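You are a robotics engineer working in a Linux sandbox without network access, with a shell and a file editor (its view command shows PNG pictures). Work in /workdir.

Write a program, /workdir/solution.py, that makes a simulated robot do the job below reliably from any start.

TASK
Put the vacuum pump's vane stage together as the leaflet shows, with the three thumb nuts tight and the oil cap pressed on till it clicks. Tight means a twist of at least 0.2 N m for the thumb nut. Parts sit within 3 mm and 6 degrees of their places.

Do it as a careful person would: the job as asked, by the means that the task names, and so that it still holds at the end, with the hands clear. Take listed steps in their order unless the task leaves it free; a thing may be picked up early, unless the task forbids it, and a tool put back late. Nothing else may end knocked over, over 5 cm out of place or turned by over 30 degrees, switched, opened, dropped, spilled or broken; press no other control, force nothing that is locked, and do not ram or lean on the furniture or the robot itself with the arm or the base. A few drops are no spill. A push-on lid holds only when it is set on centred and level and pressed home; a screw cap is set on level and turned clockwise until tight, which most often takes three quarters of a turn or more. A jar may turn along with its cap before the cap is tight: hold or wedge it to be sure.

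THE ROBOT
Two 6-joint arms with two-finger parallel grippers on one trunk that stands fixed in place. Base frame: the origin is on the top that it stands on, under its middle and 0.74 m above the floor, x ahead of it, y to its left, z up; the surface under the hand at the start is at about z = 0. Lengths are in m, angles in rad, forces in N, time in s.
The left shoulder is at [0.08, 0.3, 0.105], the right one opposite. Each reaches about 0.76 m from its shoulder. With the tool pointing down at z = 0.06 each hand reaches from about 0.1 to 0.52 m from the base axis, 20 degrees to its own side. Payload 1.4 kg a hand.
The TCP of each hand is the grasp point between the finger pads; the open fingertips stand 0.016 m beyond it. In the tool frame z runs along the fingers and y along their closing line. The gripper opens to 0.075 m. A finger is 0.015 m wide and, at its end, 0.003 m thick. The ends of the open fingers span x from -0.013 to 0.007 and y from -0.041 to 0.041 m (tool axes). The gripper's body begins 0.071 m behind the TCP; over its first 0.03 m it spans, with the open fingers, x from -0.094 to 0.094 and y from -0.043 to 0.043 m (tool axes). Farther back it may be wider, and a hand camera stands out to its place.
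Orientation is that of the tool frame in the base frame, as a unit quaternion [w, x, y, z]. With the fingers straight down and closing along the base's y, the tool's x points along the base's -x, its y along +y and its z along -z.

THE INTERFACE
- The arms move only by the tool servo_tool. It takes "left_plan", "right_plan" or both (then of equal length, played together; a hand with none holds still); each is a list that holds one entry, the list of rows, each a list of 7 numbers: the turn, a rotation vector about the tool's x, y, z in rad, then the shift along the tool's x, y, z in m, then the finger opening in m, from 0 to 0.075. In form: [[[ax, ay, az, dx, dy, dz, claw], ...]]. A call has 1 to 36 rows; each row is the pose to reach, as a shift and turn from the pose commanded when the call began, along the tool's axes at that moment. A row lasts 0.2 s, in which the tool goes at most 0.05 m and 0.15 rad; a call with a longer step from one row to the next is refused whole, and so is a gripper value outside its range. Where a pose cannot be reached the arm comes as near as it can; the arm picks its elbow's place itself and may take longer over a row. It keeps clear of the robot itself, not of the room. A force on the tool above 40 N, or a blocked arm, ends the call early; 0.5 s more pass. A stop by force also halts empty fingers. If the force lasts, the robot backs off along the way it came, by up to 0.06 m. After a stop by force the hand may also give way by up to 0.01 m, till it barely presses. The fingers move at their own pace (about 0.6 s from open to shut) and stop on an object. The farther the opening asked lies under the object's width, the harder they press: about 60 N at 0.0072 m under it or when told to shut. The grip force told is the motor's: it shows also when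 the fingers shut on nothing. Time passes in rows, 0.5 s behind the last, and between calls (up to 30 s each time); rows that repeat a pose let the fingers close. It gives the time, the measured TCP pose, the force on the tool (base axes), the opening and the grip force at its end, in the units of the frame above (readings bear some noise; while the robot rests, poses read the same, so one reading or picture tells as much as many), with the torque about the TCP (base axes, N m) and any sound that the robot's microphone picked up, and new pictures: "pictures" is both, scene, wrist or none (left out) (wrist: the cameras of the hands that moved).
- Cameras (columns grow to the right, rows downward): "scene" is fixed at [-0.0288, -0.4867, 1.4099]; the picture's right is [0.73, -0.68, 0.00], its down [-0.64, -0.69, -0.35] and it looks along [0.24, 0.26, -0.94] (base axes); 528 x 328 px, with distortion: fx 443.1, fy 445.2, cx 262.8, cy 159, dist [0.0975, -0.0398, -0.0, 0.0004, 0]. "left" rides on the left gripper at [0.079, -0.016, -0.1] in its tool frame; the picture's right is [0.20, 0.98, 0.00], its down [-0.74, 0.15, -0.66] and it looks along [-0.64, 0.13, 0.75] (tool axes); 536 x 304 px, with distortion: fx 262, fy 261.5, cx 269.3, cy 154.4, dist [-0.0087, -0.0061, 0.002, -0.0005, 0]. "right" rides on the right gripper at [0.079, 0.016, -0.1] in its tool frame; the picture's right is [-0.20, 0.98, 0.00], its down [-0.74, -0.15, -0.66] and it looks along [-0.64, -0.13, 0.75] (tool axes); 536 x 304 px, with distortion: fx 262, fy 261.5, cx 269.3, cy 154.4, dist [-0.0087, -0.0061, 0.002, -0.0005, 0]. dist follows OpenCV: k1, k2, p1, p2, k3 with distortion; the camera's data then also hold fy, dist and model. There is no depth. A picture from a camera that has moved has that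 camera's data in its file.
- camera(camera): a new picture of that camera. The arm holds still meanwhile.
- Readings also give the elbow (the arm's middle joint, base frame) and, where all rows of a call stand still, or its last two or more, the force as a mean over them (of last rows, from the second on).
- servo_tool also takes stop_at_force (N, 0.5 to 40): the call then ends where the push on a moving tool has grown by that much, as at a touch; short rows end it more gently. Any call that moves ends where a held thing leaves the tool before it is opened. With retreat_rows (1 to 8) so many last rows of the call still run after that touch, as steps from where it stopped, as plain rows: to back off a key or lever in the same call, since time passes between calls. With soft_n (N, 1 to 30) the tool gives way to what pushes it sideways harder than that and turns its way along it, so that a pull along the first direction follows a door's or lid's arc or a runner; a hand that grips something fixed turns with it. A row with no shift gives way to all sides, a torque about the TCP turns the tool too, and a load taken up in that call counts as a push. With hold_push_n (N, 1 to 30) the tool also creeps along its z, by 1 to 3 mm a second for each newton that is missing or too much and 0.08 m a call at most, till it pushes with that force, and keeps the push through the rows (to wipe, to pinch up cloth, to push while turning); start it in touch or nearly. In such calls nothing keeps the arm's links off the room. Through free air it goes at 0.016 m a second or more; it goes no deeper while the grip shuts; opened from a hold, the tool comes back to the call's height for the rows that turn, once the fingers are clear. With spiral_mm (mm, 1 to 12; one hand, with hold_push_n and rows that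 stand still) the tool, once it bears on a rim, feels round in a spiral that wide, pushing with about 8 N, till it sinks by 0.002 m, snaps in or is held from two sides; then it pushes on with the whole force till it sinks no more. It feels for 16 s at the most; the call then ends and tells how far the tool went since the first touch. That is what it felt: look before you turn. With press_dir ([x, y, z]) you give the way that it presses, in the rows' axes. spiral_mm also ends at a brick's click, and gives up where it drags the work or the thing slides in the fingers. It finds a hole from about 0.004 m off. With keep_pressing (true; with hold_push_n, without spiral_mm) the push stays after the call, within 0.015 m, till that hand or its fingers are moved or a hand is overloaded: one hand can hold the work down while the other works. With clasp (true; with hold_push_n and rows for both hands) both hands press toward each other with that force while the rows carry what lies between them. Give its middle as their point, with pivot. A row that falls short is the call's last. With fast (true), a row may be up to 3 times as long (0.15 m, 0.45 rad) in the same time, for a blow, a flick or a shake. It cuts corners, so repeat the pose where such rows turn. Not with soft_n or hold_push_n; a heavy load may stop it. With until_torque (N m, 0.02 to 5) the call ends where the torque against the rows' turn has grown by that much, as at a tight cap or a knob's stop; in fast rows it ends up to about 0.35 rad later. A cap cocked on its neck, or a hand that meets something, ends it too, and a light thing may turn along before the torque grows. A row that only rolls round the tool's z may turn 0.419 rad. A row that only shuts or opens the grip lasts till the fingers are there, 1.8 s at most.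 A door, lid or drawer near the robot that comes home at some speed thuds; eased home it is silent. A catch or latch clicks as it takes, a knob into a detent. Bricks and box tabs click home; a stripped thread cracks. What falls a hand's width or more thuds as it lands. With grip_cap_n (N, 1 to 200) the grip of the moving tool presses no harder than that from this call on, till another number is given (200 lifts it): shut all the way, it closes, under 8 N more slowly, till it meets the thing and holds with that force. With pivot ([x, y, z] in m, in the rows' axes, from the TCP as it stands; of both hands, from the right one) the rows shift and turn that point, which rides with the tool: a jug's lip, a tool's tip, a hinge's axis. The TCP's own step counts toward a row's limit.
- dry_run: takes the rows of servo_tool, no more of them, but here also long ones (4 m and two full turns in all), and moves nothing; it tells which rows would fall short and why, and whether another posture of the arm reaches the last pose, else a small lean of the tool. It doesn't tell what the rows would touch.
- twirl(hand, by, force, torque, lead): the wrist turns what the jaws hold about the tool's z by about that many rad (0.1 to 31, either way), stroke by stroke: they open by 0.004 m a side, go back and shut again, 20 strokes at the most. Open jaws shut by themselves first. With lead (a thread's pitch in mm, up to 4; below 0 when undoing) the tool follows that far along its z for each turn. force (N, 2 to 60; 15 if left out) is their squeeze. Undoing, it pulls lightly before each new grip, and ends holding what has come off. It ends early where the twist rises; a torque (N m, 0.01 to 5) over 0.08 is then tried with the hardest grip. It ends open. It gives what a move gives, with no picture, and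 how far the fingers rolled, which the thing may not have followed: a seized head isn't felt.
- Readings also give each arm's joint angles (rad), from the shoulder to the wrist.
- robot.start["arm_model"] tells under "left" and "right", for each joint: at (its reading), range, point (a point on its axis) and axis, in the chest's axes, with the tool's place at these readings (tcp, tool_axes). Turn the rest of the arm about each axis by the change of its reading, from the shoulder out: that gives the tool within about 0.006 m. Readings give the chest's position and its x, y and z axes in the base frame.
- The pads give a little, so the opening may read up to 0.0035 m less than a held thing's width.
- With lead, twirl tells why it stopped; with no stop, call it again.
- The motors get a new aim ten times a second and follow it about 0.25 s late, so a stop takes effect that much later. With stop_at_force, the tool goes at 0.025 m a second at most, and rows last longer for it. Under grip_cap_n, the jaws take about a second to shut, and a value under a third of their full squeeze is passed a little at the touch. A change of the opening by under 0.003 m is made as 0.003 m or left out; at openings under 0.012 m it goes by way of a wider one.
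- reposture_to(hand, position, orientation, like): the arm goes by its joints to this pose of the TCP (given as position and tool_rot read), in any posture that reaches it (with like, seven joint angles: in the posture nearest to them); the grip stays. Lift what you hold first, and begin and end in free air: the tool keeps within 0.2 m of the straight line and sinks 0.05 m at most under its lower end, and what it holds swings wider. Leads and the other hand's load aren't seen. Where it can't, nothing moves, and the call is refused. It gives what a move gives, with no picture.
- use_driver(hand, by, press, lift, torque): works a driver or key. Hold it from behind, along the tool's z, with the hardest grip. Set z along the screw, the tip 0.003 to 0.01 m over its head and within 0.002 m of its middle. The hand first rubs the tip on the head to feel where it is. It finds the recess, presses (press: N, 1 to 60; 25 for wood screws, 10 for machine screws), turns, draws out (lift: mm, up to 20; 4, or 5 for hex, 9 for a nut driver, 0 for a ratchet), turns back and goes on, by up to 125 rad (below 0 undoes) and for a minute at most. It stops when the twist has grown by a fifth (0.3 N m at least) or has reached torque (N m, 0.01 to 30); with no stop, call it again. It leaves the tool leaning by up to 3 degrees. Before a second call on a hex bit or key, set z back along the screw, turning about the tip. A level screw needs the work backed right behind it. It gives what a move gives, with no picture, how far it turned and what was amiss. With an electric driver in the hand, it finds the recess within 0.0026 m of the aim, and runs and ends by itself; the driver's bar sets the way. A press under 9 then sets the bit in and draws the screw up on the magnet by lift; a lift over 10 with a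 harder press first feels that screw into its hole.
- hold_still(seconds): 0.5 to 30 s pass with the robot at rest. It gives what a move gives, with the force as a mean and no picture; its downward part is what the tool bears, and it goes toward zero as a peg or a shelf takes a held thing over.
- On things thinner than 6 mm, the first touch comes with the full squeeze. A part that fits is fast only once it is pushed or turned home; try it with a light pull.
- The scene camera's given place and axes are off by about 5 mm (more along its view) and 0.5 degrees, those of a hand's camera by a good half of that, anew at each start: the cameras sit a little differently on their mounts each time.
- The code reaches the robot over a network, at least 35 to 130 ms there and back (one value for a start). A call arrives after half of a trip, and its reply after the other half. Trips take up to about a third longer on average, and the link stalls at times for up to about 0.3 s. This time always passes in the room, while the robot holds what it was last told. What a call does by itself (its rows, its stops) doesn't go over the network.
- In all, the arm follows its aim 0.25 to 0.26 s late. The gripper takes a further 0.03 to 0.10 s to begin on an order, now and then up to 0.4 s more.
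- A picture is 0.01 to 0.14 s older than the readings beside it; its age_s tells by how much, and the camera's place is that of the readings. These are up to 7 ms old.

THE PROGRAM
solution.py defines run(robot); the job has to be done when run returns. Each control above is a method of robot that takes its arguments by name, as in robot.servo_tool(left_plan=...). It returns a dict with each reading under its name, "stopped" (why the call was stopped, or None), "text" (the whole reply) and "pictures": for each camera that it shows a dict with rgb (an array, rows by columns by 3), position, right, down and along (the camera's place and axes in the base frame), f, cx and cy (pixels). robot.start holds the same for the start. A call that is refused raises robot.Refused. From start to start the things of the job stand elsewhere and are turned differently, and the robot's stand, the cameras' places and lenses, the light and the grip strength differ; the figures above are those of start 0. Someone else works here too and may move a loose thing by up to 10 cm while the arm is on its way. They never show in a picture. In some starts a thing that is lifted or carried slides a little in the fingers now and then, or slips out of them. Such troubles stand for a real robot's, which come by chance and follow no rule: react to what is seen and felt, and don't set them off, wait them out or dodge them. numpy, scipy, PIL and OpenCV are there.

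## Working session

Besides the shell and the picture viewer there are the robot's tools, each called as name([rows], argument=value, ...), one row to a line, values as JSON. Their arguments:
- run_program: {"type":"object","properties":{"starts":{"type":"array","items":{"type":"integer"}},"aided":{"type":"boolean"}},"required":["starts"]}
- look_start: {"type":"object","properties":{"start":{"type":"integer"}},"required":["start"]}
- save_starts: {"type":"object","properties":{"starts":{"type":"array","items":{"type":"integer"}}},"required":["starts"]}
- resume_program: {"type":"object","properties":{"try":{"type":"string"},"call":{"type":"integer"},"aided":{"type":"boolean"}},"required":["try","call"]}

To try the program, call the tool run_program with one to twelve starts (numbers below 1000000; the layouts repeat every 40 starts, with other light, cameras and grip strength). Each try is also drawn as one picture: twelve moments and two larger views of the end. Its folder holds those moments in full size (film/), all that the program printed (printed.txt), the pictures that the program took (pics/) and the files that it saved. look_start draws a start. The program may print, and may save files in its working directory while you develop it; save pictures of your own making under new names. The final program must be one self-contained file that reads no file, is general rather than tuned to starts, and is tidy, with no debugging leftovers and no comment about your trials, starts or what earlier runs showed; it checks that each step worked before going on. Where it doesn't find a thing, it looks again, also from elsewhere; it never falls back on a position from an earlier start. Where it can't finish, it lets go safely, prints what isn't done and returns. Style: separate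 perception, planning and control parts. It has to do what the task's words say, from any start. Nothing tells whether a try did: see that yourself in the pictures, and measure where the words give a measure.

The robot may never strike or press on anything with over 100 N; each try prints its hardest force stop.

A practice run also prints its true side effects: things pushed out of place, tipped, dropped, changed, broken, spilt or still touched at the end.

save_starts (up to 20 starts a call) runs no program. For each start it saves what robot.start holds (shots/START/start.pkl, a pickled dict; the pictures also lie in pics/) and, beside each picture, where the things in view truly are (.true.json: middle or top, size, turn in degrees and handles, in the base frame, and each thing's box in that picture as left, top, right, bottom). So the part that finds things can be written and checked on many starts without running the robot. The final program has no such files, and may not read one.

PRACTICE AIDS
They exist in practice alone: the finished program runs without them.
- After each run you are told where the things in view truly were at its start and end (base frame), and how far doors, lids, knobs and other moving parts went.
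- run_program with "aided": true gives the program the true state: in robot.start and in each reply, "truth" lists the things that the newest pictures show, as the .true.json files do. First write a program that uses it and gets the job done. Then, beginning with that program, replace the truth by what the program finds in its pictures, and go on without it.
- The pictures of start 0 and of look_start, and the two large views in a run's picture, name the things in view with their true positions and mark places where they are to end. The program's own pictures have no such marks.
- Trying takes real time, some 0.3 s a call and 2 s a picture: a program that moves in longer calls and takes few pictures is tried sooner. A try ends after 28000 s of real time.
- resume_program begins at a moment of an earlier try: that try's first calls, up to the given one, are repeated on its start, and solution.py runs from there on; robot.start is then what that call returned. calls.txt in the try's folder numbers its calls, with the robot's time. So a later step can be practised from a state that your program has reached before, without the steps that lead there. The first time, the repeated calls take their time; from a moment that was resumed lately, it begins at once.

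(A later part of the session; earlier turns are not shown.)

```bash
cd /workdir && cat src/35_world.py
```

```text
def in_work_area(points):
    """Whether an arm can get to a thing there."""
    x, y, _ = points.T
    return (np.hypot(x - 0.06, abs(y) - 0.3) < 0.71) & (x > -0.05) & (x < 0.7)


class Thing(Frame):
    """A thing of the job. Its parent is the hand that holds it, the thing it sits in, or None."""

    def __init__(self, belief, kind, parent, local, sigma):
        super().__init__(belief, parent, local, sigma)
        self.kind, self.shape, self.name = kind, kind.shape, kind.name
        self.seen = None  # in the newest picture: True, False (missing) or None (out of sight)
        self.fitted = False
        self.barred = {}  # for each hand, the grips that have not worked where it is now
        self.misses = 0  # how often the fingers have come down on it there in vain

    def is_small_and_loose(self):
        return self.parent is None and self.shape.radius < 0.04

    def bar(self, hand, k):
        """Rules out a grip, and those that are much like it."""
        alike = np.linalg.norm(self.kind.grips - self.kind.grips[k], axis=(1, 2)) < 0.15
        self.barred[hand] = self.barred.get(hand, False) | alike & (self.kind.asides == self.kind.asides[k])

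    def middle(self):
        return apply(self.pose(), self.shape.middle[None])[0]

    def jolt(self):
        """The covariance of what a push or a slide may do to the pose between two pictures."""
        if isinstance(self.parent, Hand):
            from_pads = adjoint(inverse(self.local) @ shift(0, 0, 0.008))
            return from_pads @ np.diag(np.square([0.01, 0.07, 0.02, 1.5 * MM, 0.15 * MM, 2 * MM])) @ from_pads.T
        if self.parent is None and len(self.kind.grips):
            return level(self.pose(), spread(0.1, 4, 2.5, 0.1))
        return np.diag(spread(1, 2, 1, 1) ** 2)


class World:
    """Both hands and all things found so far."""

    def __init__(self):
        self.belief = Belief()
        self.hands = {name: Hand(self.belief, name) for name in ("left", "right")}
        self.things, self.picture, self.viewer = [], None, None
        self.lost_near, self.picked_from, self.lenience = None, {}, {}

    def add(self, kind, local, sigma, parent=None):
        self.things.append(Thing(self.belief, kind, parent, local, sigma))
        return self.things[-1]

    def all(self, kind):
        return [thing for thing in self.things if thing.kind is kind]

    def distance(self, points, but=None, size=0.0):
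        """How far each point is from the nearest known thing that is bigger than a size."""
        distances = [thing.shape.distance(apply(inverse(thing.pose()), points))
                     for thing in self.things if thing is not but and thing.shape.radius > size]
        return np.min([np.ones(len(points)), *distances], axis=0)

    def nip(self, hand, thing, point, sigma):
        """Notes that the pads hold the thing, and have drawn a point of it to their middle."""
        self.picked_from[thing.kind] = [thing.pose()]
        thing.barred, thing.misses, thing.fitted = {}, 0, False
        local = inverse(hand.pose()) @ thing.pose()
        thing.put(hand, shift(-apply(local, point[None])[0] * Y) @ local, sigma)
        hand.held, hand.held_gap = thing, hand.gap

    def grasp(self, hand, thing, k):
        """Notes that the pads hold the thing in one of its proper grips, and have squared it up."""
        grip = thing.kind.grips[k]
        closing, point = grip[:3, 1], grip[:3, 3]
        self.nip(hand, thing, point, spread(1.2, 3, 0.7 + 20 * thing.shape.radius, 0.5))
        rows = np.array([np.r_[np.cross(point, closing), closing] / (0.15 * MM),
                         np.r_[np.cross(Z, closing), 0, 0, 0] / (0.3 * DEG)])
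        self.belief.update(hand, thing, inverse(grip), rows.T @ rows)

    def release(self, hand, thing, parent, local, sigma):
        """Notes where a thing has been let go, or has slipped out."""
        thing.put(parent, local, sigma)
        hand.held = None
        if thing not in self.things:
            self.things.append(thing)

    def lose(self, thing):
        """Forgets a thing that is no longer where it was, but for where to begin looking."""
        self.things.remove(thing)
        self.lost_near = thing.middle() * [1, 1, 0.2]
        if isinstance(thing.parent, Hand):
            thing.parent.held = None

    def touch(self, thing, height):
        """Notes that a held thing stands on something at a height. A picture tells its distance poorly,
        so the estimate gives way along the line of sight."""
        T = thing.pose()
        ray = unit(T[:3, 3] - thing.parent.camera.pose()[:3, 3])
        slide = np.clip((height - T[2, 3]) / ray[2], -0.005, 0.005)
        thing.local = thing.local @ shift(T[:3, :3].T @ ray * slide * 0.7)

    def blockers(self, hand, thing=None):
        """What may hide the thing from the hand's camera, with the poses in that camera."""
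        into = inverse(hand.camera.pose())
        found = [(hand.fingers(), inverse(hand.camera.local))]
        for other in self.things:
            if other is not thing:
                if thing is not None:
                    a, b = (apply(into @ t.pose(), t.shape.middle[None])[0] for t in (thing, other))
                    if angle_between(a, b) > 1.3 * (thing.shape.radius / norm(a) + other.shape.radius / norm(b)):
                        continue
                found.append((other.shape, into @ other.pose()))
        return found

    def look(self, hand, data):
        """Brings the estimates in line with a new picture from the hand's camera."""
        self.picture, self.viewer = Picture(data, covered_rows=48), hand
        if hand.held is None and hand.gap > 0.014 and hand.finger_looks < 8:
            self.sight_fingers(hand)
        eye = hand.camera.pose()[:3, 3]
        for thing in sorted(self.things, key=lambda t: norm(t.pose()[:3, 3] - eye) / min(t.shape.radius, 0.1)):
            thing.seen = self.sight(hand, thing, overview=eye[2] > 0.33)

    def sight_fingers(self, hand):
        T, J = self.belief.relation(hand.camera, hand)
        fit = fit_shape(self.picture, hand.fingers(), T, 2 * J @ self.belief.cov @ J.T)
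        if fit and fit.support > 0.6:
            self.belief.update(hand.camera, hand, fit.T, 0.3 * fit.information, 0.3 * fit.pull)
            hand.finger_looks += 1

    def sight(self, hand, thing, overview):
        """Fits a known thing to the newest picture. Tells whether it is there; None if that doesn't show."""
        T, J = self.belief.relation(hand.camera, thing)
        cov = J @ self.belief.cov @ J.T
        doubt = np.sqrt(np.trace(cov[3:, 3:]))
        if overview:
            most = 0.02 if thing.kind is LEAFLET else 1.5 * thing.shape.radius  # its print has many straight lines
            if thing.parent is not None or norm(T[:3, 3]) > 0.65 or doubt > most:
                return None
        elif thing.kind is LEAFLET or norm(T[:3, 3]) > 0.22 + 3 * thing.shape.radius:
            return None
        blockers, jolt = self.blockers(hand, thing), thing.jolt()
        fit = fit_shape(self.picture, thing.shape, T, 2 * cov + 0.05 * jolt, blockers)
        if fit is None or fit.length < 30 + min(1.2 * thing.shape.radius / MM, 150):
            return None
        if fit.support < 0.7:
            moved = fit_shape(self.picture, thing.shape, T, 2 * cov + jolt, blockers)
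            lead = 0.05 if len(thing.kind.grips) else 0.2  # a fixed thing shifts only by a jolt to the hand
            if moved and moved.support > fit.support + lead + 6 / fit.length:
                fit = moved
        if overview:
            fit.soften(hand.curvature())
        trace("sight", hand, thing, fit, T, cov)
        if fit.support < (self.proof(thing.kind, fit, 0.7) if doubt > 0.01 else 0.45):
            return thing.parent is hand and fit.length > 400 and self.regain(hand, thing, blockers)
        if fit.surprise(T, cov) > 25:
            if not len(thing.kind.grips):
                self.belief.loosen(hand.slot[12:], 2 * hand.SLACK)
            elif fit.support < 0.6 or fit.surprise(T, cov + 4 * jolt) > 25:
                return None
            else:
                size = next(s for s in (0.03, 0.1, 0.3, 1, 4) if s == 4 or fit.surprise(T, cov + s * jolt) < 10)
                self.belief.cov[np.ix_(thing.slot, thing.slot)] += size * jolt
        trust = 0.2 if overview else 1.0
        self.belief.update(hand.camera, thing, fit.T, trust * fit.information, trust * fit.pull)
        return True

    def may_lean(self, kind):
        return kind in (RING, COVER) and self.lost_near is not None

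    def proof(self, kind, fit, usual):
        """The share of an outline that has to show. A leaning disc shows less, but a long outline seldom
        fits by chance."""
        return min(usual - self.lenience.get(kind, 0.0), 0.58 if self.may_lean(kind) and fit.length > 600 else 1.0)

    def regain(self, hand, thing, blockers):
        """Looks for a big held thing that has slid or tipped far in the fingers. Tells whether it shows."""
        pads, cov = shift(0, 0, 0.008), thing.jolt() + np.diag(spread(2, 2, 0.4, 0.4) ** 2)
        slides = [pads @ twist([roll, tilt, 0, 0, 0, z]) @ inverse(pads)
                  for roll, tilt, z in itertools.product((-0.15, 0, 0.15), (-0.3, 0, 0.3), (0, 0.008, 0.014))]
        fits = [fit_shape(self.picture, thing.shape, inverse(hand.camera.local) @ slide @ thing.local, cov, blockers)
                for slide in slides]
        fit = max(fits, key=lambda fit: fit.support if fit and fit.length > 400 else 0)
        trace("regain", fit and fit.support)
        if not fit or fit.support < 0.5:
            return False
        thing.put(hand, hand.camera.local @ fit.T, spread(3, 3, 3, 3))
        self.belief.update(hand.camera, thing, fit.T, fit.information, fit.pull)
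        return True

    def shows_colour(self, thing, spots):
        """Whether the newest picture has the colour of a thing at some spots of it."""
        spots = apply(inverse(self.viewer.camera.pose()) @ thing.pose(), spots)
        in_view = self.picture.shows(self.picture.project(spots)).all()
        return in_view and self.picture.shows_colour(thing.kind.colour, spots)

    def sort_ends(self, cap):
        """Turns the estimate of the cap end for end if its dark bore says so. Tells whether an end shows."""
        T, middle = inverse(self.viewer.camera.pose()) @ cap.pose(), cap.shape.middle
        facing = unit(inverse(T)[:3, 3] - middle)[2]
        if abs(facing) < 0.45:
            return False
        radii = np.reshape([2.5 * MM, 8.5 * MM], (2, 1, 1))
        rings = apply(T, middle * (1 + np.sign(facing)) + spin(Z, ALL_ROUND * DEG)[:, :3, 0] * radii)
        inner, outer = np.median(self.picture.sample(self.picture.rgb, self.picture.project(rings))[..., 0], axis=1)
        trace("cap end", round(facing, 2), round(inner), round(outer))
        if (inner < 0.7 * outer) != (facing < 0):
            cap.turn_by(shift(2 * middle) @ spin(X, np.pi))
        return True

    def sort_lugs(self, ring):
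        """Turns the estimate of the ring by whole lugs if the newest picture shows the gap between them elsewhere."""
        T, turns = inverse(self.viewer.camera.pose()) @ ring.pose(), spin(Z, np.arange(6) * np.pi / 3)
        blockers, cov = self.blockers(self.viewer, ring), np.diag(spread(0.5, 0.5, 0.5, 0.5) ** 2)
        fits = [Outline(self.picture, ring.shape, way, blockers).refine(way, way, cov, (1.5,)) for way in T @ turns]
        evidence = np.array([(fit.support - 0.4) * fit.length for fit in fits])
        trace("lugs", (evidence - evidence[0]).round(), round(unit(inverse(T)[:3, 3])[2], 2))
        if unit(inverse(T)[:3, 3])[2] > 0.5 and evidence.max() > evidence[0] + 15:
            ring.turn_by(turns[evidence.argmax()])

    # ---- finding things. Once one has been lost, they may lie any way, and on top of others.

    def discover(self, kind):
        """Adds a thing of the kind if the newest picture shows one that isn't known yet."""
        camera, shape = self.viewer.camera.pose(), kind.shape
        blockers, fits = self.blockers(self.viewer), []
        tilt, yaw = (2.5, 3) if self.lost_near is None else (5, 6)
        streaks = lying_pins(self.picture, camera) if kind is PIN else []
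        for k, T in enumerate(streaks + self.candidates(camera, kind)):
            prior = inverse(camera) @ T
            ray = np.r_[0, 0, 0, unit(inverse(prior)[:3, 3])] * 0.012
            cov = level(T, spread(tilt, yaw, 2 + 10 * shape.radius, 0.1)) + np.outer(ray, ray)
            fit = fit_shape(self.picture, shape, prior, cov, blockers)
            if fit is not None and fit.length > 0.4 * Outline(self.picture, shape, fit.T).length:
                fit.support += 0.4 * (k < len(streaks))
                fits.append((fit, T))
        fits.sort(key=lambda f: 6 / f[0].length - f[0].support)
        rays = [apply(fit.T, shape.middle[None])[0] for fit, _ in fits]
        for k, (fit, T) in enumerate(fits):
            beaten = any(angle_between(better, rays[k]) * norm(better) < min(shape.radius, 0.04) for better in rays[:k])
            if not beaten and self.is_convincing(kind, fit) and not self.may_be_known(kind, rays[k]):
                return self.admit(kind, fit, T)
        return None

    def candidates(self, camera, kind):
        """Rough poses at which the newest picture may show a thing of the kind."""
        if kind is LEAFLET:
            places = np.mgrid[0.3:0.75:0.008, -0.7:0.7:0.008, 0:1].reshape(3, -1).T
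            return scan(self.picture, camera, *upper_edges(kind.shape, np.eye(4)), places,
                        spin(Z, np.arange(-0.6, 0.6, 0.03)), 8)
        table = np.mgrid[-0.15:0.72:0.004, -0.85:0.85:0.004, 0:1].reshape(3, -1).T
        seen = apply(inverse(camera), table)
        table = table[(room_in_view(seen) > -0.06) & (norm(seen) < min(0.64, 1.8 * camera[2, 3])) & in_work_area(table)]
        found, places = list(self.picked_from.get(kind, ())), self.resting_places(table, kind)
        for rest in kind.rests[:1 if self.lost_near is None else None]:
            middles = apply(inverse(camera), places + apply(rest, kind.shape.middle[None]))
            likely = room_in_view(middles) > 0.005
            if len(kind.grips):
                spots = middles[likely, None] + (kind.spots - kind.shape.middle) * rest[2, 2]
                likely[likely] = self.picture.shows_colour(kind.colour, spots)
            found += scan(self.picture, camera, *upper_edges(kind.shape, rest), places[likely],
                          spin(Z, kind.yaws(rest)) @ rest, 8)
        if self.may_lean(kind):
            found += leaning_discs(self.picture, camera, kind.shape, self.leaning_places(camera, table))
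        return found

    def leaning_places(self, camera, table):
        """Places in view, above some places of the table, for the middle of a disc that leans or stands on edge."""
        places = np.concatenate([table + height * Z for height in np.arange(0.022, 0.12, 0.016)])
        places = places[(room_in_view(apply(inverse(camera), places)) > -0.01) & (STAND.distance(places) > 0.012)]
        room = self.distance(places, size=0.04)
        borne = (places[:, 2] < 0.06) | (room < 0.035)
        return places[(room > 0.004) & borne & (self.distance(places, size=0.2) > 0.045)]

    def resting_places(self, table, kind):
        """Free places, at or above some places of the table, on which a thing of the kind may rest."""
        places = table
        for thing in self.things if self.lost_near is not None else ():
            T = thing.pose()
            for solid in thing.shape.solids:
                top = solid.corners[:, 2].max() * Z
                above = solid.distance(apply(inverse(T), table) * [1, 1, 0] + top) < 0.3 * kind.shape.radius
                places = np.r_[places, table[above] + T[2, 3] * Z + top]
        return places[self.distance(places + 3 * MM * Z, size=0.7 * kind.shape.radius) > 2 * MM]

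    def is_convincing(self, kind, fit):
        if (fit.support < self.proof(kind, fit, kind.proof)
                or self.picture.shows_colour(kind.colour, apply(fit.T, kind.spots)) == kind.plain):
            return False
        if kind is LEAFLET:
            return fit.length > 200 and np.linalg.eigvalsh(fit.information[3:5, 3:5]).min() > (2 * MM) ** -2
        T = self.viewer.camera.pose() @ fit.T
        middle = apply(T, kind.shape.middle[None])
        room = min(self.distance(middle, size=0.7 * kind.shape.radius)[0], STAND.distance(middle)[0] + 0.01)
        unhidden = 0.8 if self.lost_near is None else 0.55
        return (in_work_area(middle)[0] and room > min(middle[0, 2] - kind.shape.lowest(T), 0.014) / 4
                and np.mean(room_in_view(apply(fit.T, kind.shape.corners)) > -0.008) > self.proof(kind, fit, 0.85)
                and fit.length > unhidden * Outline(self.picture, kind.shape, fit.T).length)

    def may_be_known(self, kind, middle):
        """Whether a known thing of the kind may have its middle there, in the frame of the camera."""
        for thing in self.all(kind):
            T, J = self.belief.relation(self.viewer.camera, thing)
            J, miss = T[:3, :3] @ J[3:], middle - apply(T, kind.shape.middle[None])[0]
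            cov = J @ self.belief.cov @ J.T + np.eye(3) * (4 * MM) ** 2 + np.outer(middle, middle) * 0.04 ** 2
            if miss @ np.linalg.solve(cov, miss) < 14:
                return True
        return False

    def admit(self, kind, fit, T):
        """Adds a thing that was fitted near the pose T. It rests on the table unless it leans or overhangs another."""
        camera = self.viewer.camera
        footprint = apply(camera.pose() @ fit.T, kind.shape.skin) * [1, 1, 0] + 4 * MM * Z
        overhangs = self.lost_near is not None and self.distance(footprint).min() < -2 * MM
        if overhangs or self.may_lean(kind) and T[2, 2] < 0.99:
            thing = self.add(kind, T, spread(10, 10, 50, 5))
        else:
            yaw = 0.1 if len(kind.yaws(T)) == 1 else 20
            thing = self.add(kind, shift(0, 0, -kind.shape.lowest(T)) @ T, spread(0.05, yaw, 50, 0.2))
            if kind is ROTOR:  # on its rim, it may rest at any roll
                self.belief.loosen(thing.slot[2:3], 12 * DEG)
        fit.soften(self.viewer.curvature())
        self.belief.update(camera, thing, fit.T, 0.2 * fit.information, 0.2 * fit.pull)
        thing.seen = True
        trace("found", kind.name, round(fit.support, 2), round(fit.length), (thing.middle() / MM).round(1), thing.pose()[:3, 2].round(2), round(yaw_of(thing.pose()) / DEG))
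        for other in self.things[:-1]:
            if (other.parent is None and other.shape.radius < 0.7 * kind.shape.radius
                    and self.distance(other.middle()[None], but=other)[0] < 0):
                self.things.remove(other)  # it was only a part of this one
        if kind in CONTENTS:
            content, places = CONTENTS[kind]
            for place in places:
                self.add(content, shift(np.array(place) * MM), spread(0.7, 1, 0.4, 0.2), thing)
        return thing
```

```bash
cd /workdir && cat src/50_planning.py
```

```text
# ======================================================================================
# Planning: free space, routes, and the choice of arm and grip
# ======================================================================================

PARKED = np.array([-0.8, -0.25, 1.55, 1.4, np.pi / 2, 0])
TUCKED = np.array([-0.45, 1.2, 1.4, np.pi / 2, 0])  # all joints but the first, so that the arm swings past the mast
HAND_BULK = np.array([[0, 0, -0.03], [-0.04, 0, -0.09], [0.04, 0, -0.09]])
EASY_LOW = np.maximum(JOINT_LOW, [-2.3, -0.5, 0.55, -2, 0.5, -3])
NATURAL_DOWN = unit(np.array([0.176, 0, 1]))  # in the tool frame, as the hand works best leaning a little
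APPROACH = 0.03  # the height from which the fingers come down on a thing
LETTING_GO = np.array([0, 0.005])  # how much wider than a thing the fingers are, before and after
LEAFLET_BERTH = 0.012  # it is only ever seen from afar


class Seat:
    """A place for a thing, in the frame of the thing that takes it. Heights count from that place: the
    thing meets the first rim at mouth, and the fingers let go at release. push is in N."""

    def __init__(self, kind, parent, local, mouth=0.0, release=0.0, push=0.0):
        self.kind, self.parent, self.local, self.push = kind, parent, local, push
        self.mouth, self.release, self.entry = mouth * MM, release * MM, (mouth + 16) * MM
        self.thing, self.done = None, False

    def pose(self, height=0.0):
        return shift(0, 0, height) @ (np.eye(4) if self.parent is None else self.parent.pose()) @ self.local

    def expect(self, height, doubt_mm):
        """Puts the estimate of its thing in line with it, at about a height."""
        self.thing.put(self.parent, self.local @ shift(0, 0, height), spread(1, 1, 0.6, doubt_mm))

    def offset(self, thing):
        """The turn and shift from the seat to the thing along the base's axes, less the turn that a round
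        thing doesn't show."""
        T = inverse(self.pose()) @ thing.pose()
        return np.kron(np.eye(2), self.pose()[:3, :3]) @ untwist(T @ spin(Z, -yaw_of(T)) if thing.kind.round else T)


def ease(q):
    """Like joint_margin, but it also keeps the arm from folding onto itself or stretching straight."""
    return np.minimum(joint_margin(q), np.nan_to_num((q - EASY_LOW).min(-1), nan=-1.0))


def is_parked(hand):
    return abs(hand.q - PARKED).max() < 0.1


def between(waypoints, step=0.03):
    """Joint vectors along straight lines through the waypoints, the first one included."""
    parts = [np.asarray(waypoints[:1])]
    for a, b in zip(waypoints, waypoints[1:]):
        parts.append(np.linspace(a, b, int(abs((b - a) * [1, 1, 1, 0.7, 0.6, 0.4]).max() / step) + 2)[1:])
    return np.concatenate(parts)


class Planner:
    def __init__(self, world, seed):
        self.world, self.random = world, np.random.default_rng(seed)

    @staticmethod
    def link_spheres(points):
        """Spheres along the upper arm, the forearm and the wrist."""
        centres = [points[..., a, :] + t * (points[..., a + 1, :] - points[..., a, :])
                   for a, ts in ((1, (0.25, 0.5, 0.75, 1)), (2, (0.25, 0.5, 0.75, 1)), (3, (1,))) for t in ts]
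        return np.stack(centres, -2), np.full(len(centres), 0.045)

    @staticmethod
    def with_load(hand, spheres, ignore, pad):
        """Some spheres of a hand, and more on the skin of what it holds."""
        if hand.held is None or hand.held is ignore:
            return spheres
        skin = apply(hand.held.local, hand.held.shape.skin)
        return np.r_[spheres, np.c_[skin, np.full(len(skin), pad)]]

    def elbow_room(self, hand, q, ignore=None):
        """The least distance of the hand from its own upper arm, and of both from the stand."""
        T, points, _ = hand.chain.links(q)
        guard = self.with_load(hand, guard_spheres(hand.camera_y), ignore, 0.015)
        centres, upper_arm = apply(T, guard[:, :3]), np.linspace(points[:, 1], points[:, 2], 14, axis=1)
        distance = np.minimum(norm(centres[:, :, None] - upper_arm[:, None]).min(2) - 0.03, STAND.distance(centres))
        links, radii = self.link_spheres(points)
        return np.minimum((distance - guard[:, 3]).min(1), (STAND.solids[0].distance(links) - radii).min(1))

    def clearance(self, hand, q, gap, ignore=None, alone=False, table=True):
        """The least distance of the arm and its load from the table, the things and the other arm."""
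        T, points, _ = hand.chain.links(q + hand.error(q))
        own = self.with_load(hand, hand_spheres(gap, hand.camera_y), ignore, 0)
        links, link_radii = self.link_spheres(points)
        centres, radii = np.concatenate([apply(T, own[:, :3]), links[:, 3:]], 1), np.r_[own[:, 3], link_radii[3:]]
        least = (centres[..., 2] - radii).min(1) if table else np.ones(len(q))
        for other in () if alone else set(self.world.hands.values()) - {hand}:
            T_other, points, _ = other.chain.links(other.q)
            bulk = np.r_[self.link_spheres(points)[0], apply(T_other, HAND_BULK)]
            least = np.minimum(least, (norm(centres[:, :, None] - bulk) - radii[:, None] - 0.075).min((1, 2)))
        for thing in self.world.things:
            if thing is not hand.held and thing is not ignore:
                local = apply(inverse(thing.pose()), centres)
                near = norm(local - thing.shape.middle) - radii < thing.shape.radius + 0.03
                if near.any():
                    distance = np.ones(near.shape)
                    distance[near] = thing.shape.distance(local[near]) - LEAFLET_BERTH * (thing.kind is LEAFLET)
                    least = np.minimum(least, (distance - radii).min(1))
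        return least

    def may_open(self, hand, opening):
        """Whether the fingers have room to go to another opening where they are."""
        rooms = [self.clearance(hand, hand.q[None], gap, alone=True, table=False)[0]
                 for gap in np.linspace(hand.gap, opening, 6)]
        return min(rooms) > min(0.004, rooms[0] - MM)

    @staticmethod
    def raised(hand, q, height):
        """The joints with the tool lifted by shoulder and elbow alone."""
        q = q.copy()
        for _ in range(4):
            J = hand.chain.jacobian(q, hand.chain.tool(q)[:3, 3])[3:, 1:3]
            q[1:3] += np.linalg.solve(J.T @ J + 1e-3 * np.eye(2), J.T @ Z * height / 4)
        return np.clip(q, EASY_LOW + 0.03, JOINT_HIGH - 0.03)

    def is_free(self, hand, path, gap, care):
        """Whether the path keeps its distance from all else, or near its ends no less than there."""
        tcp = hand.chain.tool(path)[:, :3, 3]
        leeway = [0.2 * care * np.maximum(norm(tcp - tcp[k]) - 0.03, 0) - 0.002 / care for k in (0, -1)]

        def enough(room, wanted):
            return (room >= np.minimum(care * wanted, np.minimum(room[0] + leeway[0], room[-1] + leeway[1]))).all()
        return enough(self.elbow_room(hand, path), 0.025) and enough(self.clearance(hand, path, gap), 0.014)

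    def route(self, hand, goal, gap):
        """A free path of joint vectors from where the arm is to the goal."""
        ways = [[self.raised(hand, hand.q + share * (goal - hand.q), h) for h in (0.03, 0.06, 0.1, 0.15)]
                for share in (0, 0.5, 1)]
        detours = [[]] + [[via] for via in ways[0] + ways[1] + ways[2]]
        detours += [[a, b] for a in ways[0] + ways[1] for b in ways[2]]
        detours.sort(key=lambda vias: len(between([hand.q, *vias, goal])))
        detours.append([ways[0][1], np.r_[hand.q[0], TUCKED], np.r_[goal[0], TUCKED], ways[2][1]])
        detours.append(detours[-1][1:3])
        for _ in range(60):
            via = self.raised(hand, (hand.q + goal) / 2 + self.random.normal(0, [0.4, 0.4, 0.3, 0.4, 0.2, 0.6]), 0.12)
            detours.append([ways[0][1]] * self.random.integers(2) + [via] + [ways[2][1]] * self.random.integers(2))
        for care, vias in itertools.product((1.0, 0.5), detours):
            path = between([hand.q, *vias, goal])
            if self.is_free(hand, path, gap, care):
                return path
        raise Trouble("there is no free way for the arm")

    def cost(self, hand, tools, rises, gaps, ignore, least=-0.002, leeway=0.0):
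        """How awkward each tool pose is, if the tool also has to reach the rises straight above it. It needs a least
        clearance at one or more openings; a leeway (in rad) lets it come nearer to the limits of joints and lean."""
        q = np.array([hand.joints_for(shift(0, 0, rise) @ tools) for rise in rises])
        margin, lean = ease(q).min(0), angle_between(tools[..., :3, :3] @ NATURAL_DOWN, -Z)
        cost, usable = np.full(margin.shape, np.inf), (margin > 0.07 - leeway) & (lean < 58 * DEG + leeway)
        if usable.any():
            room = np.min([self.clearance(hand, q[0][usable], gap, ignore, alone=True)
                           for gap in np.atleast_1d(gaps)], axis=0)
            elbow_room = np.min([self.elbow_room(hand, level[usable], ignore) for level in q], axis=0)
            strain = 30 * np.maximum(0.25 - margin[usable], 0) ** 2 + 4000 * np.maximum(0.03 - elbow_room, 0) ** 2
            tightness = 0.004 / (np.clip(room, 0, 0.012) + 0.001) - 3000 * np.minimum(room, 0)
            enough = (room > least) & (elbow_room > least / 2 - 0.004)
            cost[usable] = np.where(enough, strain + tightness + lean[usable] ** 2, np.inf)
        return cost

    def grip_costs(self, hand, thing, seat=None):
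        """The cost of each grip on a thing, where it is or in a seat. Rows: its turns; columns: its grips."""
        kind, cost = thing.kind, thing.kind.costs / 2
        T = seat.pose(seat.release) if seat else thing.pose()
        rise, play, least = (seat.entry - seat.release, LETTING_GO, 0.0) if seat else (APPROACH, 0.007, -0.002)
        if seat is None and hand in thing.barred:
            cost[thing.barred[hand]] = np.inf
        if seat is None and thing.misses >= 3 and thing.is_small_and_loose():
            cost[:] = np.inf
        if kind.round:  # across its axis, the fingers can always close level
            cost[abs(kind.grips[:, :3, 1] @ T[2, :3]) > abs(kind.grips[:, 2, 1]) + 0.14] = np.inf
        for width, aside in np.unique(np.c_[kind.widths, kind.asides], axis=0):
            same, aside = (kind.widths == width) & (kind.asides == aside), 0 if seat else aside
            tools = T @ kind.grips[same] @ shift(0, aside, 0)
            cost[same] += self.cost(hand, tools, (0, rise), width + 2 * abs(aside) + play, thing, least)
        return cost.reshape(len(kind.turns), -1)

    def grips(self, things, seat):
        """The ways to carry one of the things to a seat in one grip, best first: (thing, hand, grip index)."""
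        options = []
        for hand in self.world.hands.values():
            picking = np.array([self.grip_costs(hand, thing) for thing in things])
            if np.isfinite(picking).any():
                cost = (picking + self.grip_costs(hand, things[0], seat).min(0)).reshape(len(things), -1)
                options += [(cost[i, k], things[i], hand, k) for i, k in np.argwhere(np.isfinite(cost))]
        return [option[1:] for option in sorted(options, key=lambda option: option[0])]

    def free_places(self, thing, near):
        """Places on the table with room for a thing, in the order of their detour on its way to a point."""
        places = np.mgrid[0.2:0.48:0.03, -0.5:0.51:0.03, 0:1].reshape(3, -1).T
        room = np.minimum(STAND.distance(places + 0.003 * Z), self.world.distance(places + 0.003 * Z, but=thing))
        places = places[room > thing.shape.radius + 0.03]
        return places[np.argsort(norm(places - thing.middle()) + norm(places - near))]

    def spare_seat(self, thing, seat):
        """A free place on the table, standing or lying, that the thing can be brought to and from which it
        gets to its seat with the least fuss."""
        def holds(where):
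            return np.concatenate([self.grip_costs(hand, thing, where).min(0) for hand in self.world.hands.values()])

        def seats(rests):
            return [Seat(kind, None, shift(place) @ spin(Z, self.random.uniform(0, 2 * np.pi)) @ rest)
                    for place in places for rest in rests]
        kind, held = thing.kind, isinstance(thing.parent, Hand)
        places = self.free_places(thing, (seat or thing).pose()[:3, 3])[:80:2]
        steady = seats(kind.rests[:2])
        spares = steady + seats(kind.topples)
        there = np.array([holds(spare) for spare in spares])
        onward, transfer = (there + (holds(seat) if seat else 0)).min(1), (there[:, None] + there).min(2)
        onward[len(steady):] = 20
        for _ in range(2):
            onward = np.minimum(onward, (transfer + onward).min(1) + 3)
        total = onward + (0 if held else (there + holds(None)).min(1))
        if held:  # failing all else, it is let down as it hangs in the fingers
            x, y, z = thing.pose()[2, :3]
            as_it_hangs = kind.resting(np.arctan2(np.hypot(x, y), z), np.arctan2(x, y))
            for spare in [spares[k] for k in np.argsort(total)] + seats([as_it_hangs]):
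                if self.best_turn(thing.parent, spare) is not None:
                    return spare
        elif np.isfinite(total.min()):
            return spares[total.argmin()]
        thing.barred, thing.misses = {}, 0
        raise Trouble("there is no way to grip it")

    def rough_grips(self, thing):
        """Tool poses, from the middle of a thing in a tight spot, at which the wide open fingers only just
        get round its top, best first: (hand, pose). One finger may be close to it and the other far off,
        and both may stop a little short of its middle."""
        yaw, pitch, roll = self.random.uniform([0, -48, -8], [360, 65, 8], (6000, 3)).T * DEG
        side, short = self.random.integers(-1, 2, len(yaw)), self.random.choice([0, 0.003, 0.006], len(yaw))
        tools = spin(Z, yaw) @ spin(X, roll) @ spin(Y, -pitch) @ DOWN
        along, across = spin(Z, yaw)[:, :3, 0], spin(Z, yaw)[:, :3, 1]
        skin = apply(thing.pose(), thing.shape.skin) - thing.middle()
        half_width, short = abs(skin @ across.T).max(0), np.minimum(short, 0.55 * abs(skin @ along.T).max(0))
        beside = across * (side * (half_width + 0.004))[:, None] - along * (short * np.sign(pitch))[:, None]
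        height = max(skin[:, 2].max() - 0.007, skin[:, 2].min() + 0.002)
        tools = shift(beside + height * Z) @ tools @ shift(-FINGER_TIP.mean(0) - np.outer(side, Y) * WIDE_OPEN / 2)
        hands = list(self.world.hands.values())
        cost = np.array([self.cost(hand, shift(thing.middle()) @ tools, (0, APPROACH), WIDE_OPEN, thing, 0.0)
                         for hand in hands])
        cost += 100 * (half_width + short) + self.random.uniform(0, 0.3, cost.shape)
        best = np.argsort(cost, axis=None)[:min(30, np.isfinite(cost).sum())]
        return [(hands[h], tools[k]) for h, k in zip(*np.unravel_index(best, cost.shape))]

    def fingertips_on(self, hand, thing):
        """The pose in the thing at which the shut fingertips touch the highest place of its top."""
        crown = thing.kind.crowns[apply(thing.pose(), thing.kind.crowns)[:, 2].argmax()]
        cost = self.cost(hand, thing.pose() @ shift(crown + 0.002 * Z) @ FINGERTIPS, (0, APPROACH), 0.0, thing)
        if np.isinf(cost.min()):
            raise Trouble("the fingertips cannot get on top of it")
        return shift(crown) @ FINGERTIPS[(cost + abs(FINGERTIPS[:, 2, 0])).argmin()]

    def viewpoint(self, hand, point, distance, unlike=(), axis=Z):
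        """A tool pose from which the camera sees a point well: from above, along an axis, and from
        another side than before. Where there is no room, it stays a little farther off."""
        yaw, pitch, farther = np.array(list(itertools.product(ALL_ROUND, PITCHES, (0, 0.025, 0.05)))).T
        tools = spin(Z, yaw * DEG) @ spin(Y, -pitch * DEG) @ DOWN
        rays = tools[:, :3, :3] @ hand.camera.local[:3, :3] @ unit(np.array([0, -0.28, 1]))
        tools[:, :3, 3] = point - tools[:, :3, :3] @ hand.camera.local[:3, 3] - (distance + farther[:, None]) * rays
        cost = self.cost(hand, tools, (0,), WIDE_OPEN, None, 0.035) + 80 * farther
        cost += angle_between(rays, -Z) ** 2 + 1.2 * (1 - (rays @ axis) ** 2)
        cost += 0.1 * np.nan_to_num(abs(hand.joints_for(tools) - hand.q).max(1))
        cost += 40 * np.maximum(tools[:, 0, 3] - 0.48, 0)  # other things may stand at the back of the bench
        for eye in unlike:
            cost += 3 * np.exp(-(angle_between(rays, point - eye) / 0.4) ** 2)
        return tools[cost.argmin()] if np.isfinite(cost.min()) else None

    def stroke(self, nut, seat):
        """A hand, and a long clockwise run of grips on a nut that it can sweep through, in the seat's frame."""
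        options = []
        for grips, hand in itertools.product(NUT_SWEEPS, self.world.hands.values()):
            free = self.cost(hand, seat.pose() @ grips, (0, APPROACH), NUT_OPENING, nut, 0.003) < 2.5
            run = max(np.split(grips, np.flatnonzero(~free)), key=len)[1:]
            options.append((hand, run[max(0, len(run) - 36) // 2:][:36]))
        hand, run = max(options, key=lambda option: min(len(option[1]), 30) - is_parked(option[0]))
        if len(run) < 6:
            raise Trouble("the fingers have no room to turn it")
        return hand, run

    def best_turn(self, hand, seat):
        """The turn in the seat that suits the hand that holds the thing; None if it is out of reach."""
        thing = hand.held
        tools = seat.pose(seat.release) @ thing.kind.turns @ inverse(thing.local)
        cost = self.cost(hand, tools, (0, seat.entry - seat.release), hand.gap + LETTING_GO, thing, -0.003, leeway=0.07)
        return thing.kind.turns[cost.argmin()] if np.isfinite(cost.min()) else None


class Reach:
    """One way for a hand to take a thing: how wide it opens, the height from which it comes down, which
    is clear of all around, and the room that the fingers have on the way."""

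    def __init__(self, planner, thing, hand, k):
        self.planner, self.thing, self.hand, self.k = planner, thing, hand, k
        plays = np.arange(0.002, 0.0081, 0.0015)
        gaps = np.minimum(thing.kind.widths[k] + 2 * (abs(thing.kind.asides[k]) + plays), WIDE_OPEN)
        self.opening = gaps[np.minimum([self.room_at([0], gap)[0] for gap in gaps], plays).argmax()]
        heights = np.arange(6) * APPROACH / 2
        rooms = self.room_at(heights, self.opening)
        best = 2 + np.minimum(rooms[2:], 0.012).argmax()
        self.height, self.room = heights[best], rooms[:best + 1].min()

    def pose(self, height=0.0):
        kind = self.thing.kind
        return shift(0, 0, height) @ self.thing.pose() @ kind.grips[self.k] @ shift(0, kind.asides[self.k], 0)

    def joints(self, heights):
        return self.hand.joints_for(shift(np.outer(heights, Z)) @ self.pose())

    def room_at(self, heights, gap):
        q = self.joints(heights)
        room = self.planner.clearance(self.hand, np.nan_to_num(q), gap, self.thing, alone=True, table=False)
        return np.where(ease(q) > 0, room, -1)


class Lookout:
    """Chooses from where to look for things: high postures in which the camera looks nearly straight down."""

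    def __init__(self, world, planner):
        self.world, self.planner = world, planner
        cells = np.mgrid[0:0.7:0.025, -0.8:0.81:0.025, 0.02:0.03].reshape(3, -1).T
        reach = np.min([norm(cells - hand.chain.base) for hand in world.hands.values()], axis=0)
        self.cells = cells[(reach < 0.68) & (STAND.distance(cells) > 0.02)]
        hand = world.hands["left"]
        q = planner.random.uniform([-1.9, -0.4, 1.0, 0.9, 0.7, -1.95], [0.9, 0.4, 2.0, 1.45, 2.4, 1.95], (30000, 6))
        tool = hand.chain.tool(q)
        self.postures = q[(abs(tool[:, 2, 3] - 0.32) < 0.05) & (tool[:, 1, 3] > 0.02)
                          & ((tool @ hand.camera.local)[:, 2, 2] < -0.85)][:400]

    @staticmethod
    def close_to(point):
        """The place where a thing was lost, and a ring of places to which it may have rolled."""
        ring = point + 0.15 * spin(Z, np.arange(7) * 2 * np.pi / 7)[:, :3, 0]
        return [point, *ring[in_work_area(ring)]]

    def expectation(self, near=None):
        """How likely each cell is to hold a missing thing: close to where it was, or among the others."""
        known = [thing.pose()[:2, 3] for thing in self.world.things if thing.parent is None]
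        middle = np.mean([(0.3, 0.0)] * 2 + known, axis=0)
        likely = np.exp(-0.5 * norm((self.cells[:, :2] - middle) / [0.3, 0.4]) ** 2)
        return likely if near is None else likely + 200 * np.exp(-0.5 * (norm(self.cells - near) / 0.08) ** 2)

    def coverage(self, hand, q, kinds):
        """For each kind, posture and cell: how well a thing that stands there would show, from 0 to 1."""
        cameras = hand.pose_at(q) @ hand.camera.local
        seen = (self.cells - cameras[:, None, :3, 3]) @ cameras[:, :3, :3]
        room, sharpness = room_in_view(seen), np.clip((0.66 - norm(seen)) / 0.16, 0, 1)
        return sharpness * [np.clip((room - min(kind.shape.radius, 0.07)) / 0.04 + 0.3, 0, 1) for kind in kinds]

    def next_view(self, kinds, wanted):
        """The hand and posture that show most of the wanted cells for the least travel."""
        options = []
        for hand in self.world.hands.values():
            gain = np.einsum("kpc,kc->p", self.coverage(hand, self.postures, kinds), wanted)
            gain *= np.minimum(self.planner.clearance(hand, self.postures, 0.0, alone=True),
                               self.planner.elbow_room(hand, self.postures)) > 0.04
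            gain /= 1 + 0.06 * abs(self.postures - hand.q).max(1) + 0.3 * is_parked(hand)
            options.append((gain.max(), hand, self.postures[gain.argmax()]))
        return max(options, key=lambda option: option[0])[1:]
```

```bash
cd /workdir && sed -n 1,290p src/70_job.py
```

```text
# ======================================================================================
# The job
# ======================================================================================

PARTS = {PIN: 2, ROTOR: 1, RING: 1, VANE: 4, COVER: 1, NUT: 3, CAP: 1}
ON_THE_TABLE = {PUMP: 1, LEAFLET: 1, RING: 1, COVER: 1, VANE_RACK: 1, PIN_RACK: 1, ROTOR: 1, NUT: 3, CAP: 1}
PUSH_FIT = 27.0  # N, enough for the tightest dowel or cap
TIGHT = 0.2  # N m, the least twist of a nut
THREAD = 6.8 * 2 * np.pi  # the most that a nut turns before it is down
HOME = 0.002  # how far from its place a part may seem to be
CLOSE_LOOK = 0.2  # the distance from which the camera inspects a small thing


class Job:
    def __init__(self, robot, seed=0):
        self.world = World()
        self.planner = Planner(self.world, seed)
        self.lookout = Lookout(self.world, self.planner)
        self.arms = {name: Arm(robot, self.world, hand) for name, hand in self.world.hands.items()}
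        self.to_do = dict(PARTS)

    # ---- the steps of the leaflet

    def seats(self):
        """The seats in their order. The first two nuts come up again, to be tried once the third is down."""
        def at(x, y, z):
            return shift(x * MM, y * MM, z * MM)
        pump, = self.world.all(PUMP)
        for x, y in DOWELS:
            yield Seat(PIN, pump, at(x, y, -12), mouth=12, push=PUSH_FIT)
        yield Seat(ROTOR, pump, at(*SHAFT, 0), mouth=24.5)
        yield Seat(RING, pump, at(0, 0, 0), mouth=STUD_MM, release=14)
        for quarter in spin(Z, np.arange(4) * np.pi / 2):
            yield Seat(VANE, self.world.all(ROTOR)[0], quarter @ at(18.5, 0, 0), mouth=STAGE_MM, release=15)
        yield Seat(COVER, pump, at(0, 0, STAGE_MM), mouth=STUD_MM - STAGE_MM)
        nuts = [Seat(NUT, pump, at(x, y, STAGE_MM + COVER_MM), mouth=14.5, release=7.5) for x, y in STUDS]
        yield from nuts + nuts[:2]
        yield Seat(CAP, self.world.all(COVER)[0], at(0, 0, 23.2), mouth=8, push=PUSH_FIT)

    def assemble(self):
        self.persist("table", self.survey)
        for seat in self.seats():
            self.complete(seat)

    def complete(self, seat):
        def step():
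            if not seat.done and not self.is_filled(seat):
                self.fill(seat)
            if seat.kind is NUT:
                self.screw_down(seat)
        self.persist(seat.kind.name, step, seat)
        self.to_do[seat.kind] -= not seat.done
        seat.done = True

    def persist(self, name, step, seat=None):
        """Repeats a step till it has worked, and backs off after each failure."""
        for attempt in range(16):
            try:
                if attempt:
                    self.back_off(seat)
                return step()
            except Trouble as trouble:
                print(f"{name}: {trouble}")
                trace("TROUBLE", trouble)
        raise Impasse(f"{name}: giving up")

    def is_filled(self, seat):
        """Whether a part that an earlier attempt has left in the seat, or that has turned up there, is home
        after all."""
        self.search(PARTS)
        for thing in self.loose(seat):
            if thing.fitted or norm(seat.offset(thing)[3:]) < 0.012:
                seat.thing, thing.fitted, thing.seen = thing, True, None
                try:
                    self.check(self.arm_near(thing.middle()), seat)
                    return True
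                except Trouble:
                    if thing not in self.world.things:
                        raise
        return False

    def fill(self, seat):
        """Brings a part home in its seat, by way of free places on the table if one grip won't do."""
        for _ in range(4):
            self.search(PARTS)
            if seat.kind is CAP and self.world.lost_near is not None:
                self.tell_ends(*self.world.all(CAP))
            if self.planner.grips(self.loose(seat), seat):
                break
            self.rearrange(self.planner.random.choice(self.loose(seat)), seat)
        arm = self.pick(seat)
        self.present(arm, seat)
        seat.thing = arm.hand.held
        with contextlib.suppress(Slip):  # so near to the seat, it may well have fallen in
            self.insert(arm, seat)
        self.release(arm, seat)
        self.check(arm, seat)

    def rearrange(self, thing, seat):
        """Puts a thing where, or so that, it is easier to take to its seat."""
        self.confirm(self.arm_near(thing.middle()), thing)
        try:
            spare = self.planner.spare_seat(thing, seat)
        except Trouble:
            arm = self.fish_out(thing)
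            spare = self.planner.spare_seat(thing, seat)
        else:
            spare.thing = thing
            arm = self.pick(spare)
        self.set_down(arm, spare)
        if not thing.seen:
            self.confirm(arm, thing)

    def back_off(self, seat):
        """Gets the hands clear of the work, and puts down what they hold."""
        for arm in self.arms.values():
            if not is_parked(arm.hand):
                if arm.hand.held is None and arm.is_gripping():
                    arm.open_by(0.007)
                self.get_clear(arm)
                if arm.hand.held is not None:
                    self.set_down(arm, self.planner.spare_seat(arm.hand.held, seat))

    def finish(self):
        """Lets go, and takes both hands away."""
        for arm in self.arms.values():
            with contextlib.suppress(Trouble):
                if arm.hand.held is not None:
                    self.back_off(None)
                if not is_parked(arm.hand):
                    self.travel(arm, PARKED)

    def report(self):
        undone = ", ".join(f"{count} x {kind.name}" for kind, count in self.to_do.items() if count)
        print(f"Not done: {undone}." if undone else "The vane stage is together, the nuts are tight and the cap is on.")

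    # ---- getting about

    def get_clear(self, arm):
        """Lifts the hand out of the work: straight up as far as the wrist can, then by shoulder and elbow alone."""
        for _ in range(2):
            try:
                arm.rise(APPROACH, learn=False)
            except Trouble:
                arm.follow([arm.hand.q, self.planner.raised(arm.hand, arm.hand.q, APPROACH)], learn=False)

    def travel(self, arm, goal, opening=None, look=False):
        if opening is not None and not self.planner.may_open(arm.hand, opening):
            trace("no room to open")
            self.get_clear(arm)
        path = self.planner.route(arm.hand, goal, max(arm.hand.gap, opening or 0))
        if opening is not None:
            arm.opening = opening
        arm.follow(path, look=look)

    def use(self, hand):
        """The arm of a hand, once the other arm is out of its way."""
        for arm in self.arms.values():
            if arm.hand is not hand and not is_parked(arm.hand):
                self.travel(arm, PARKED)
        return self.arms[hand.name]

    def arm_near(self, point):
        """The arm that is handiest for a close look at a point."""
        def bother(hand):
            no_view = self.planner.viewpoint(hand, point, CLOSE_LOOK + 0.01) is None
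            return norm(point - hand.chain.base) + 0.1 * is_parked(hand) + no_view
        return self.use(min(self.world.hands.values(), key=bother))

    def close_in(self, arm, target, tolerance):
        """Brings the tool to a target, checking by sight. The target is a function, as each picture may shift it."""
        misses, setbacks = [], 0
        while True:
            misses.append(norm((target() - arm.hand.pose())[:3, 3]))
            trace("at grip", untwist(inverse(arm.hand.pose()) @ target()) / np.repeat([DEG, MM], 3))
            setbacks += len(misses) > 1 and misses[-1] > 0.8 * min(misses[:-1])
            if misses[-1] < tolerance or setbacks == 3:
                break
            arm.nudge(target(), target()[:3, 3], spread(1.5, 1.5, 1, 1), look=True)
        if misses[-1] > tolerance + 0.0025:
            raise Trouble("the fingers do not get to it")

    # ---- finding things

    def survey(self):
        for arm in self.arms.values():
            arm.follow(between([arm.hand.q, self.planner.raised(arm.hand, arm.hand.q, 0.1), PARKED]), look=True)
        self.search(ON_THE_TABLE)

    def search(self, wanted):
        """Looks the table over, view by view, till so many things of each kind are known. A soft picture
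        or a flat light hides some edges, so less proof will do as time goes on. How a lost thing lies is
        told only by a close look."""
        def missing():
            return [kind for kind, count in wanted.items() if len(self.world.all(kind)) < count]
        unseen, lost_near = {kind: 1.0 for kind in missing()}, self.world.lost_near
        for k, point in enumerate(() if lost_near is None else self.lookout.close_to(lost_near)):
            if missing():
                self.look_around(point, missing(), 1 if k else 4)
        for view in range(48):
            kinds = [kind for kind in missing() if kind is not LEAFLET or view < 8]
            if not kinds:
                return
            likely = self.lookout.expectation(lost_near)
            hand, posture = self.lookout.next_view(kinds, [likely * unseen[kind] for kind in kinds])
            self.travel(self.use(hand), posture, 0.0, look=True)
            for kind, shown in zip(kinds, self.lookout.coverage(hand, hand.q[None], kinds)):
                unseen[kind] = unseen[kind] * (1 - 0.8 * shown[0])
                self.world.lenience[kind] = kind.lenience * np.interp(view, (3, 9, 24), (0, 0.65, 1))
                while kind in missing() and (thing := self.world.discover(kind)):
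                    if lost_near is not None:
                        self.world.things.remove(thing)
                        self.look_around(thing.middle(), [kind], 3)
                        break
        raise Impasse("found no " + ", no ".join(kind.name for kind in kinds))

    def look_around(self, point, kinds, views):
        """Looks at a place from several sides, till a thing of one of the kinds has shown from two."""
        arm, eyes = self.arm_near(point), []
        while len(eyes) < views and self.look_at(arm, point, 0.25, eyes, 0.0):
            eyes.append(arm.hand.camera.pose()[:3, 3])
            for thing in filter(None, map(self.world.discover, kinds)):
                if self.inspect(arm, thing, eyes[-1:]) is None:
                    self.inspect(arm, thing, [eyes[-1], arm.hand.camera.pose()[:3, 3]])
                if thing.seen:
                    return
                trace("phantom")
                self.world.things.remove(thing)

    def look_at(self, arm, point, distance, unlike, opening, axis=Z):
        """Takes a picture of a point from another side than some earlier ones, if the arm can."""
        tool = self.planner.viewpoint(arm.hand, point, distance, unlike, axis)
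        if tool is not None:
            self.travel(arm, arm.hand.joints_for(tool), opening, look=True)
        return tool is not None

    def inspect(self, arm, thing, unlike=(), distance=CLOSE_LOOK, axis=Z):
        """Takes a good look at a thing, and tells whether it shows."""
        distance += 0.6 * thing.shape.radius
        shows = self.look_at(arm, thing.middle(), distance, unlike, WIDE_OPEN, axis) and thing.seen
        if shows and thing.kind is RING and thing.parent is None:
            self.world.sort_lugs(thing)
        return shows

    def confirm(self, arm, thing, unlike=(), axis=Z):
        """Takes a good look at a thing if there is room for one, and counts it as lost if it doesn't show."""
        before = self.world.picture
        if not self.inspect(arm, thing, unlike, axis=axis) and self.world.picture is not before:
            trace("MOVED", thing.name)
            self.world.lose(thing)
            raise Trouble("it is not where it seemed to be")

    def tell_ends(self, cap):
        """Looks at an end of the cap, to know which way round it is."""
        arm, eyes = self.arm_near(cap.middle()), []
        while len(eyes) < 3:
            self.confirm(arm, cap, eyes, cap.pose()[:3, 2])
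            if self.world.sort_ends(cap):
                return
            eyes.append(arm.hand.camera.pose()[:3, 3])

    def get_bearings(self, arm, thing, q):
        """Looks at a thing from a safe distance till the hand knows its way to a posture close to it."""
        hand, eyes = arm.hand, []
        while len(eyes) < 3 and hand.doubt(q, thing) > 4.5 * MM:
            trace("doubt", thing.name, hand.doubt(q, thing) / MM)
            self.inspect(arm, thing, eyes, CLOSE_LOOK + (0 if eyes else 0.03))
            eyes.append(hand.camera.pose()[:3, 3])

    # ---- picking up

    def loose(self, seat):
        """The parts that may go to a seat: the one that is meant for it, else all that are in none."""
        if seat.thing in self.world.things:
            return [seat.thing]
        return [thing for thing in self.world.all(seat.kind) if not thing.fitted]

    def may_go(self, arm, way_down, opening):
        """Whether there is a free route to a way down, and the robot lets the arm go along both."""
        with contextlib.suppress(Trouble):
            return arm.can_follow(np.r_[self.planner.route(arm.hand, way_down[0], opening), way_down], opening)
        return False

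    def choose(self, seat):
        """The best way to take a part for the seat."""
        for thing, hand, k in self.planner.grips(self.loose(seat), seat):
            reach, arm = Reach(self.planner, thing, hand, k), self.use(hand)
            if self.may_go(arm, reach.joints((reach.height, reach.height / 2, 0, -0.003)), reach.opening):
                return arm, reach
            thing.bar(hand, k)
```

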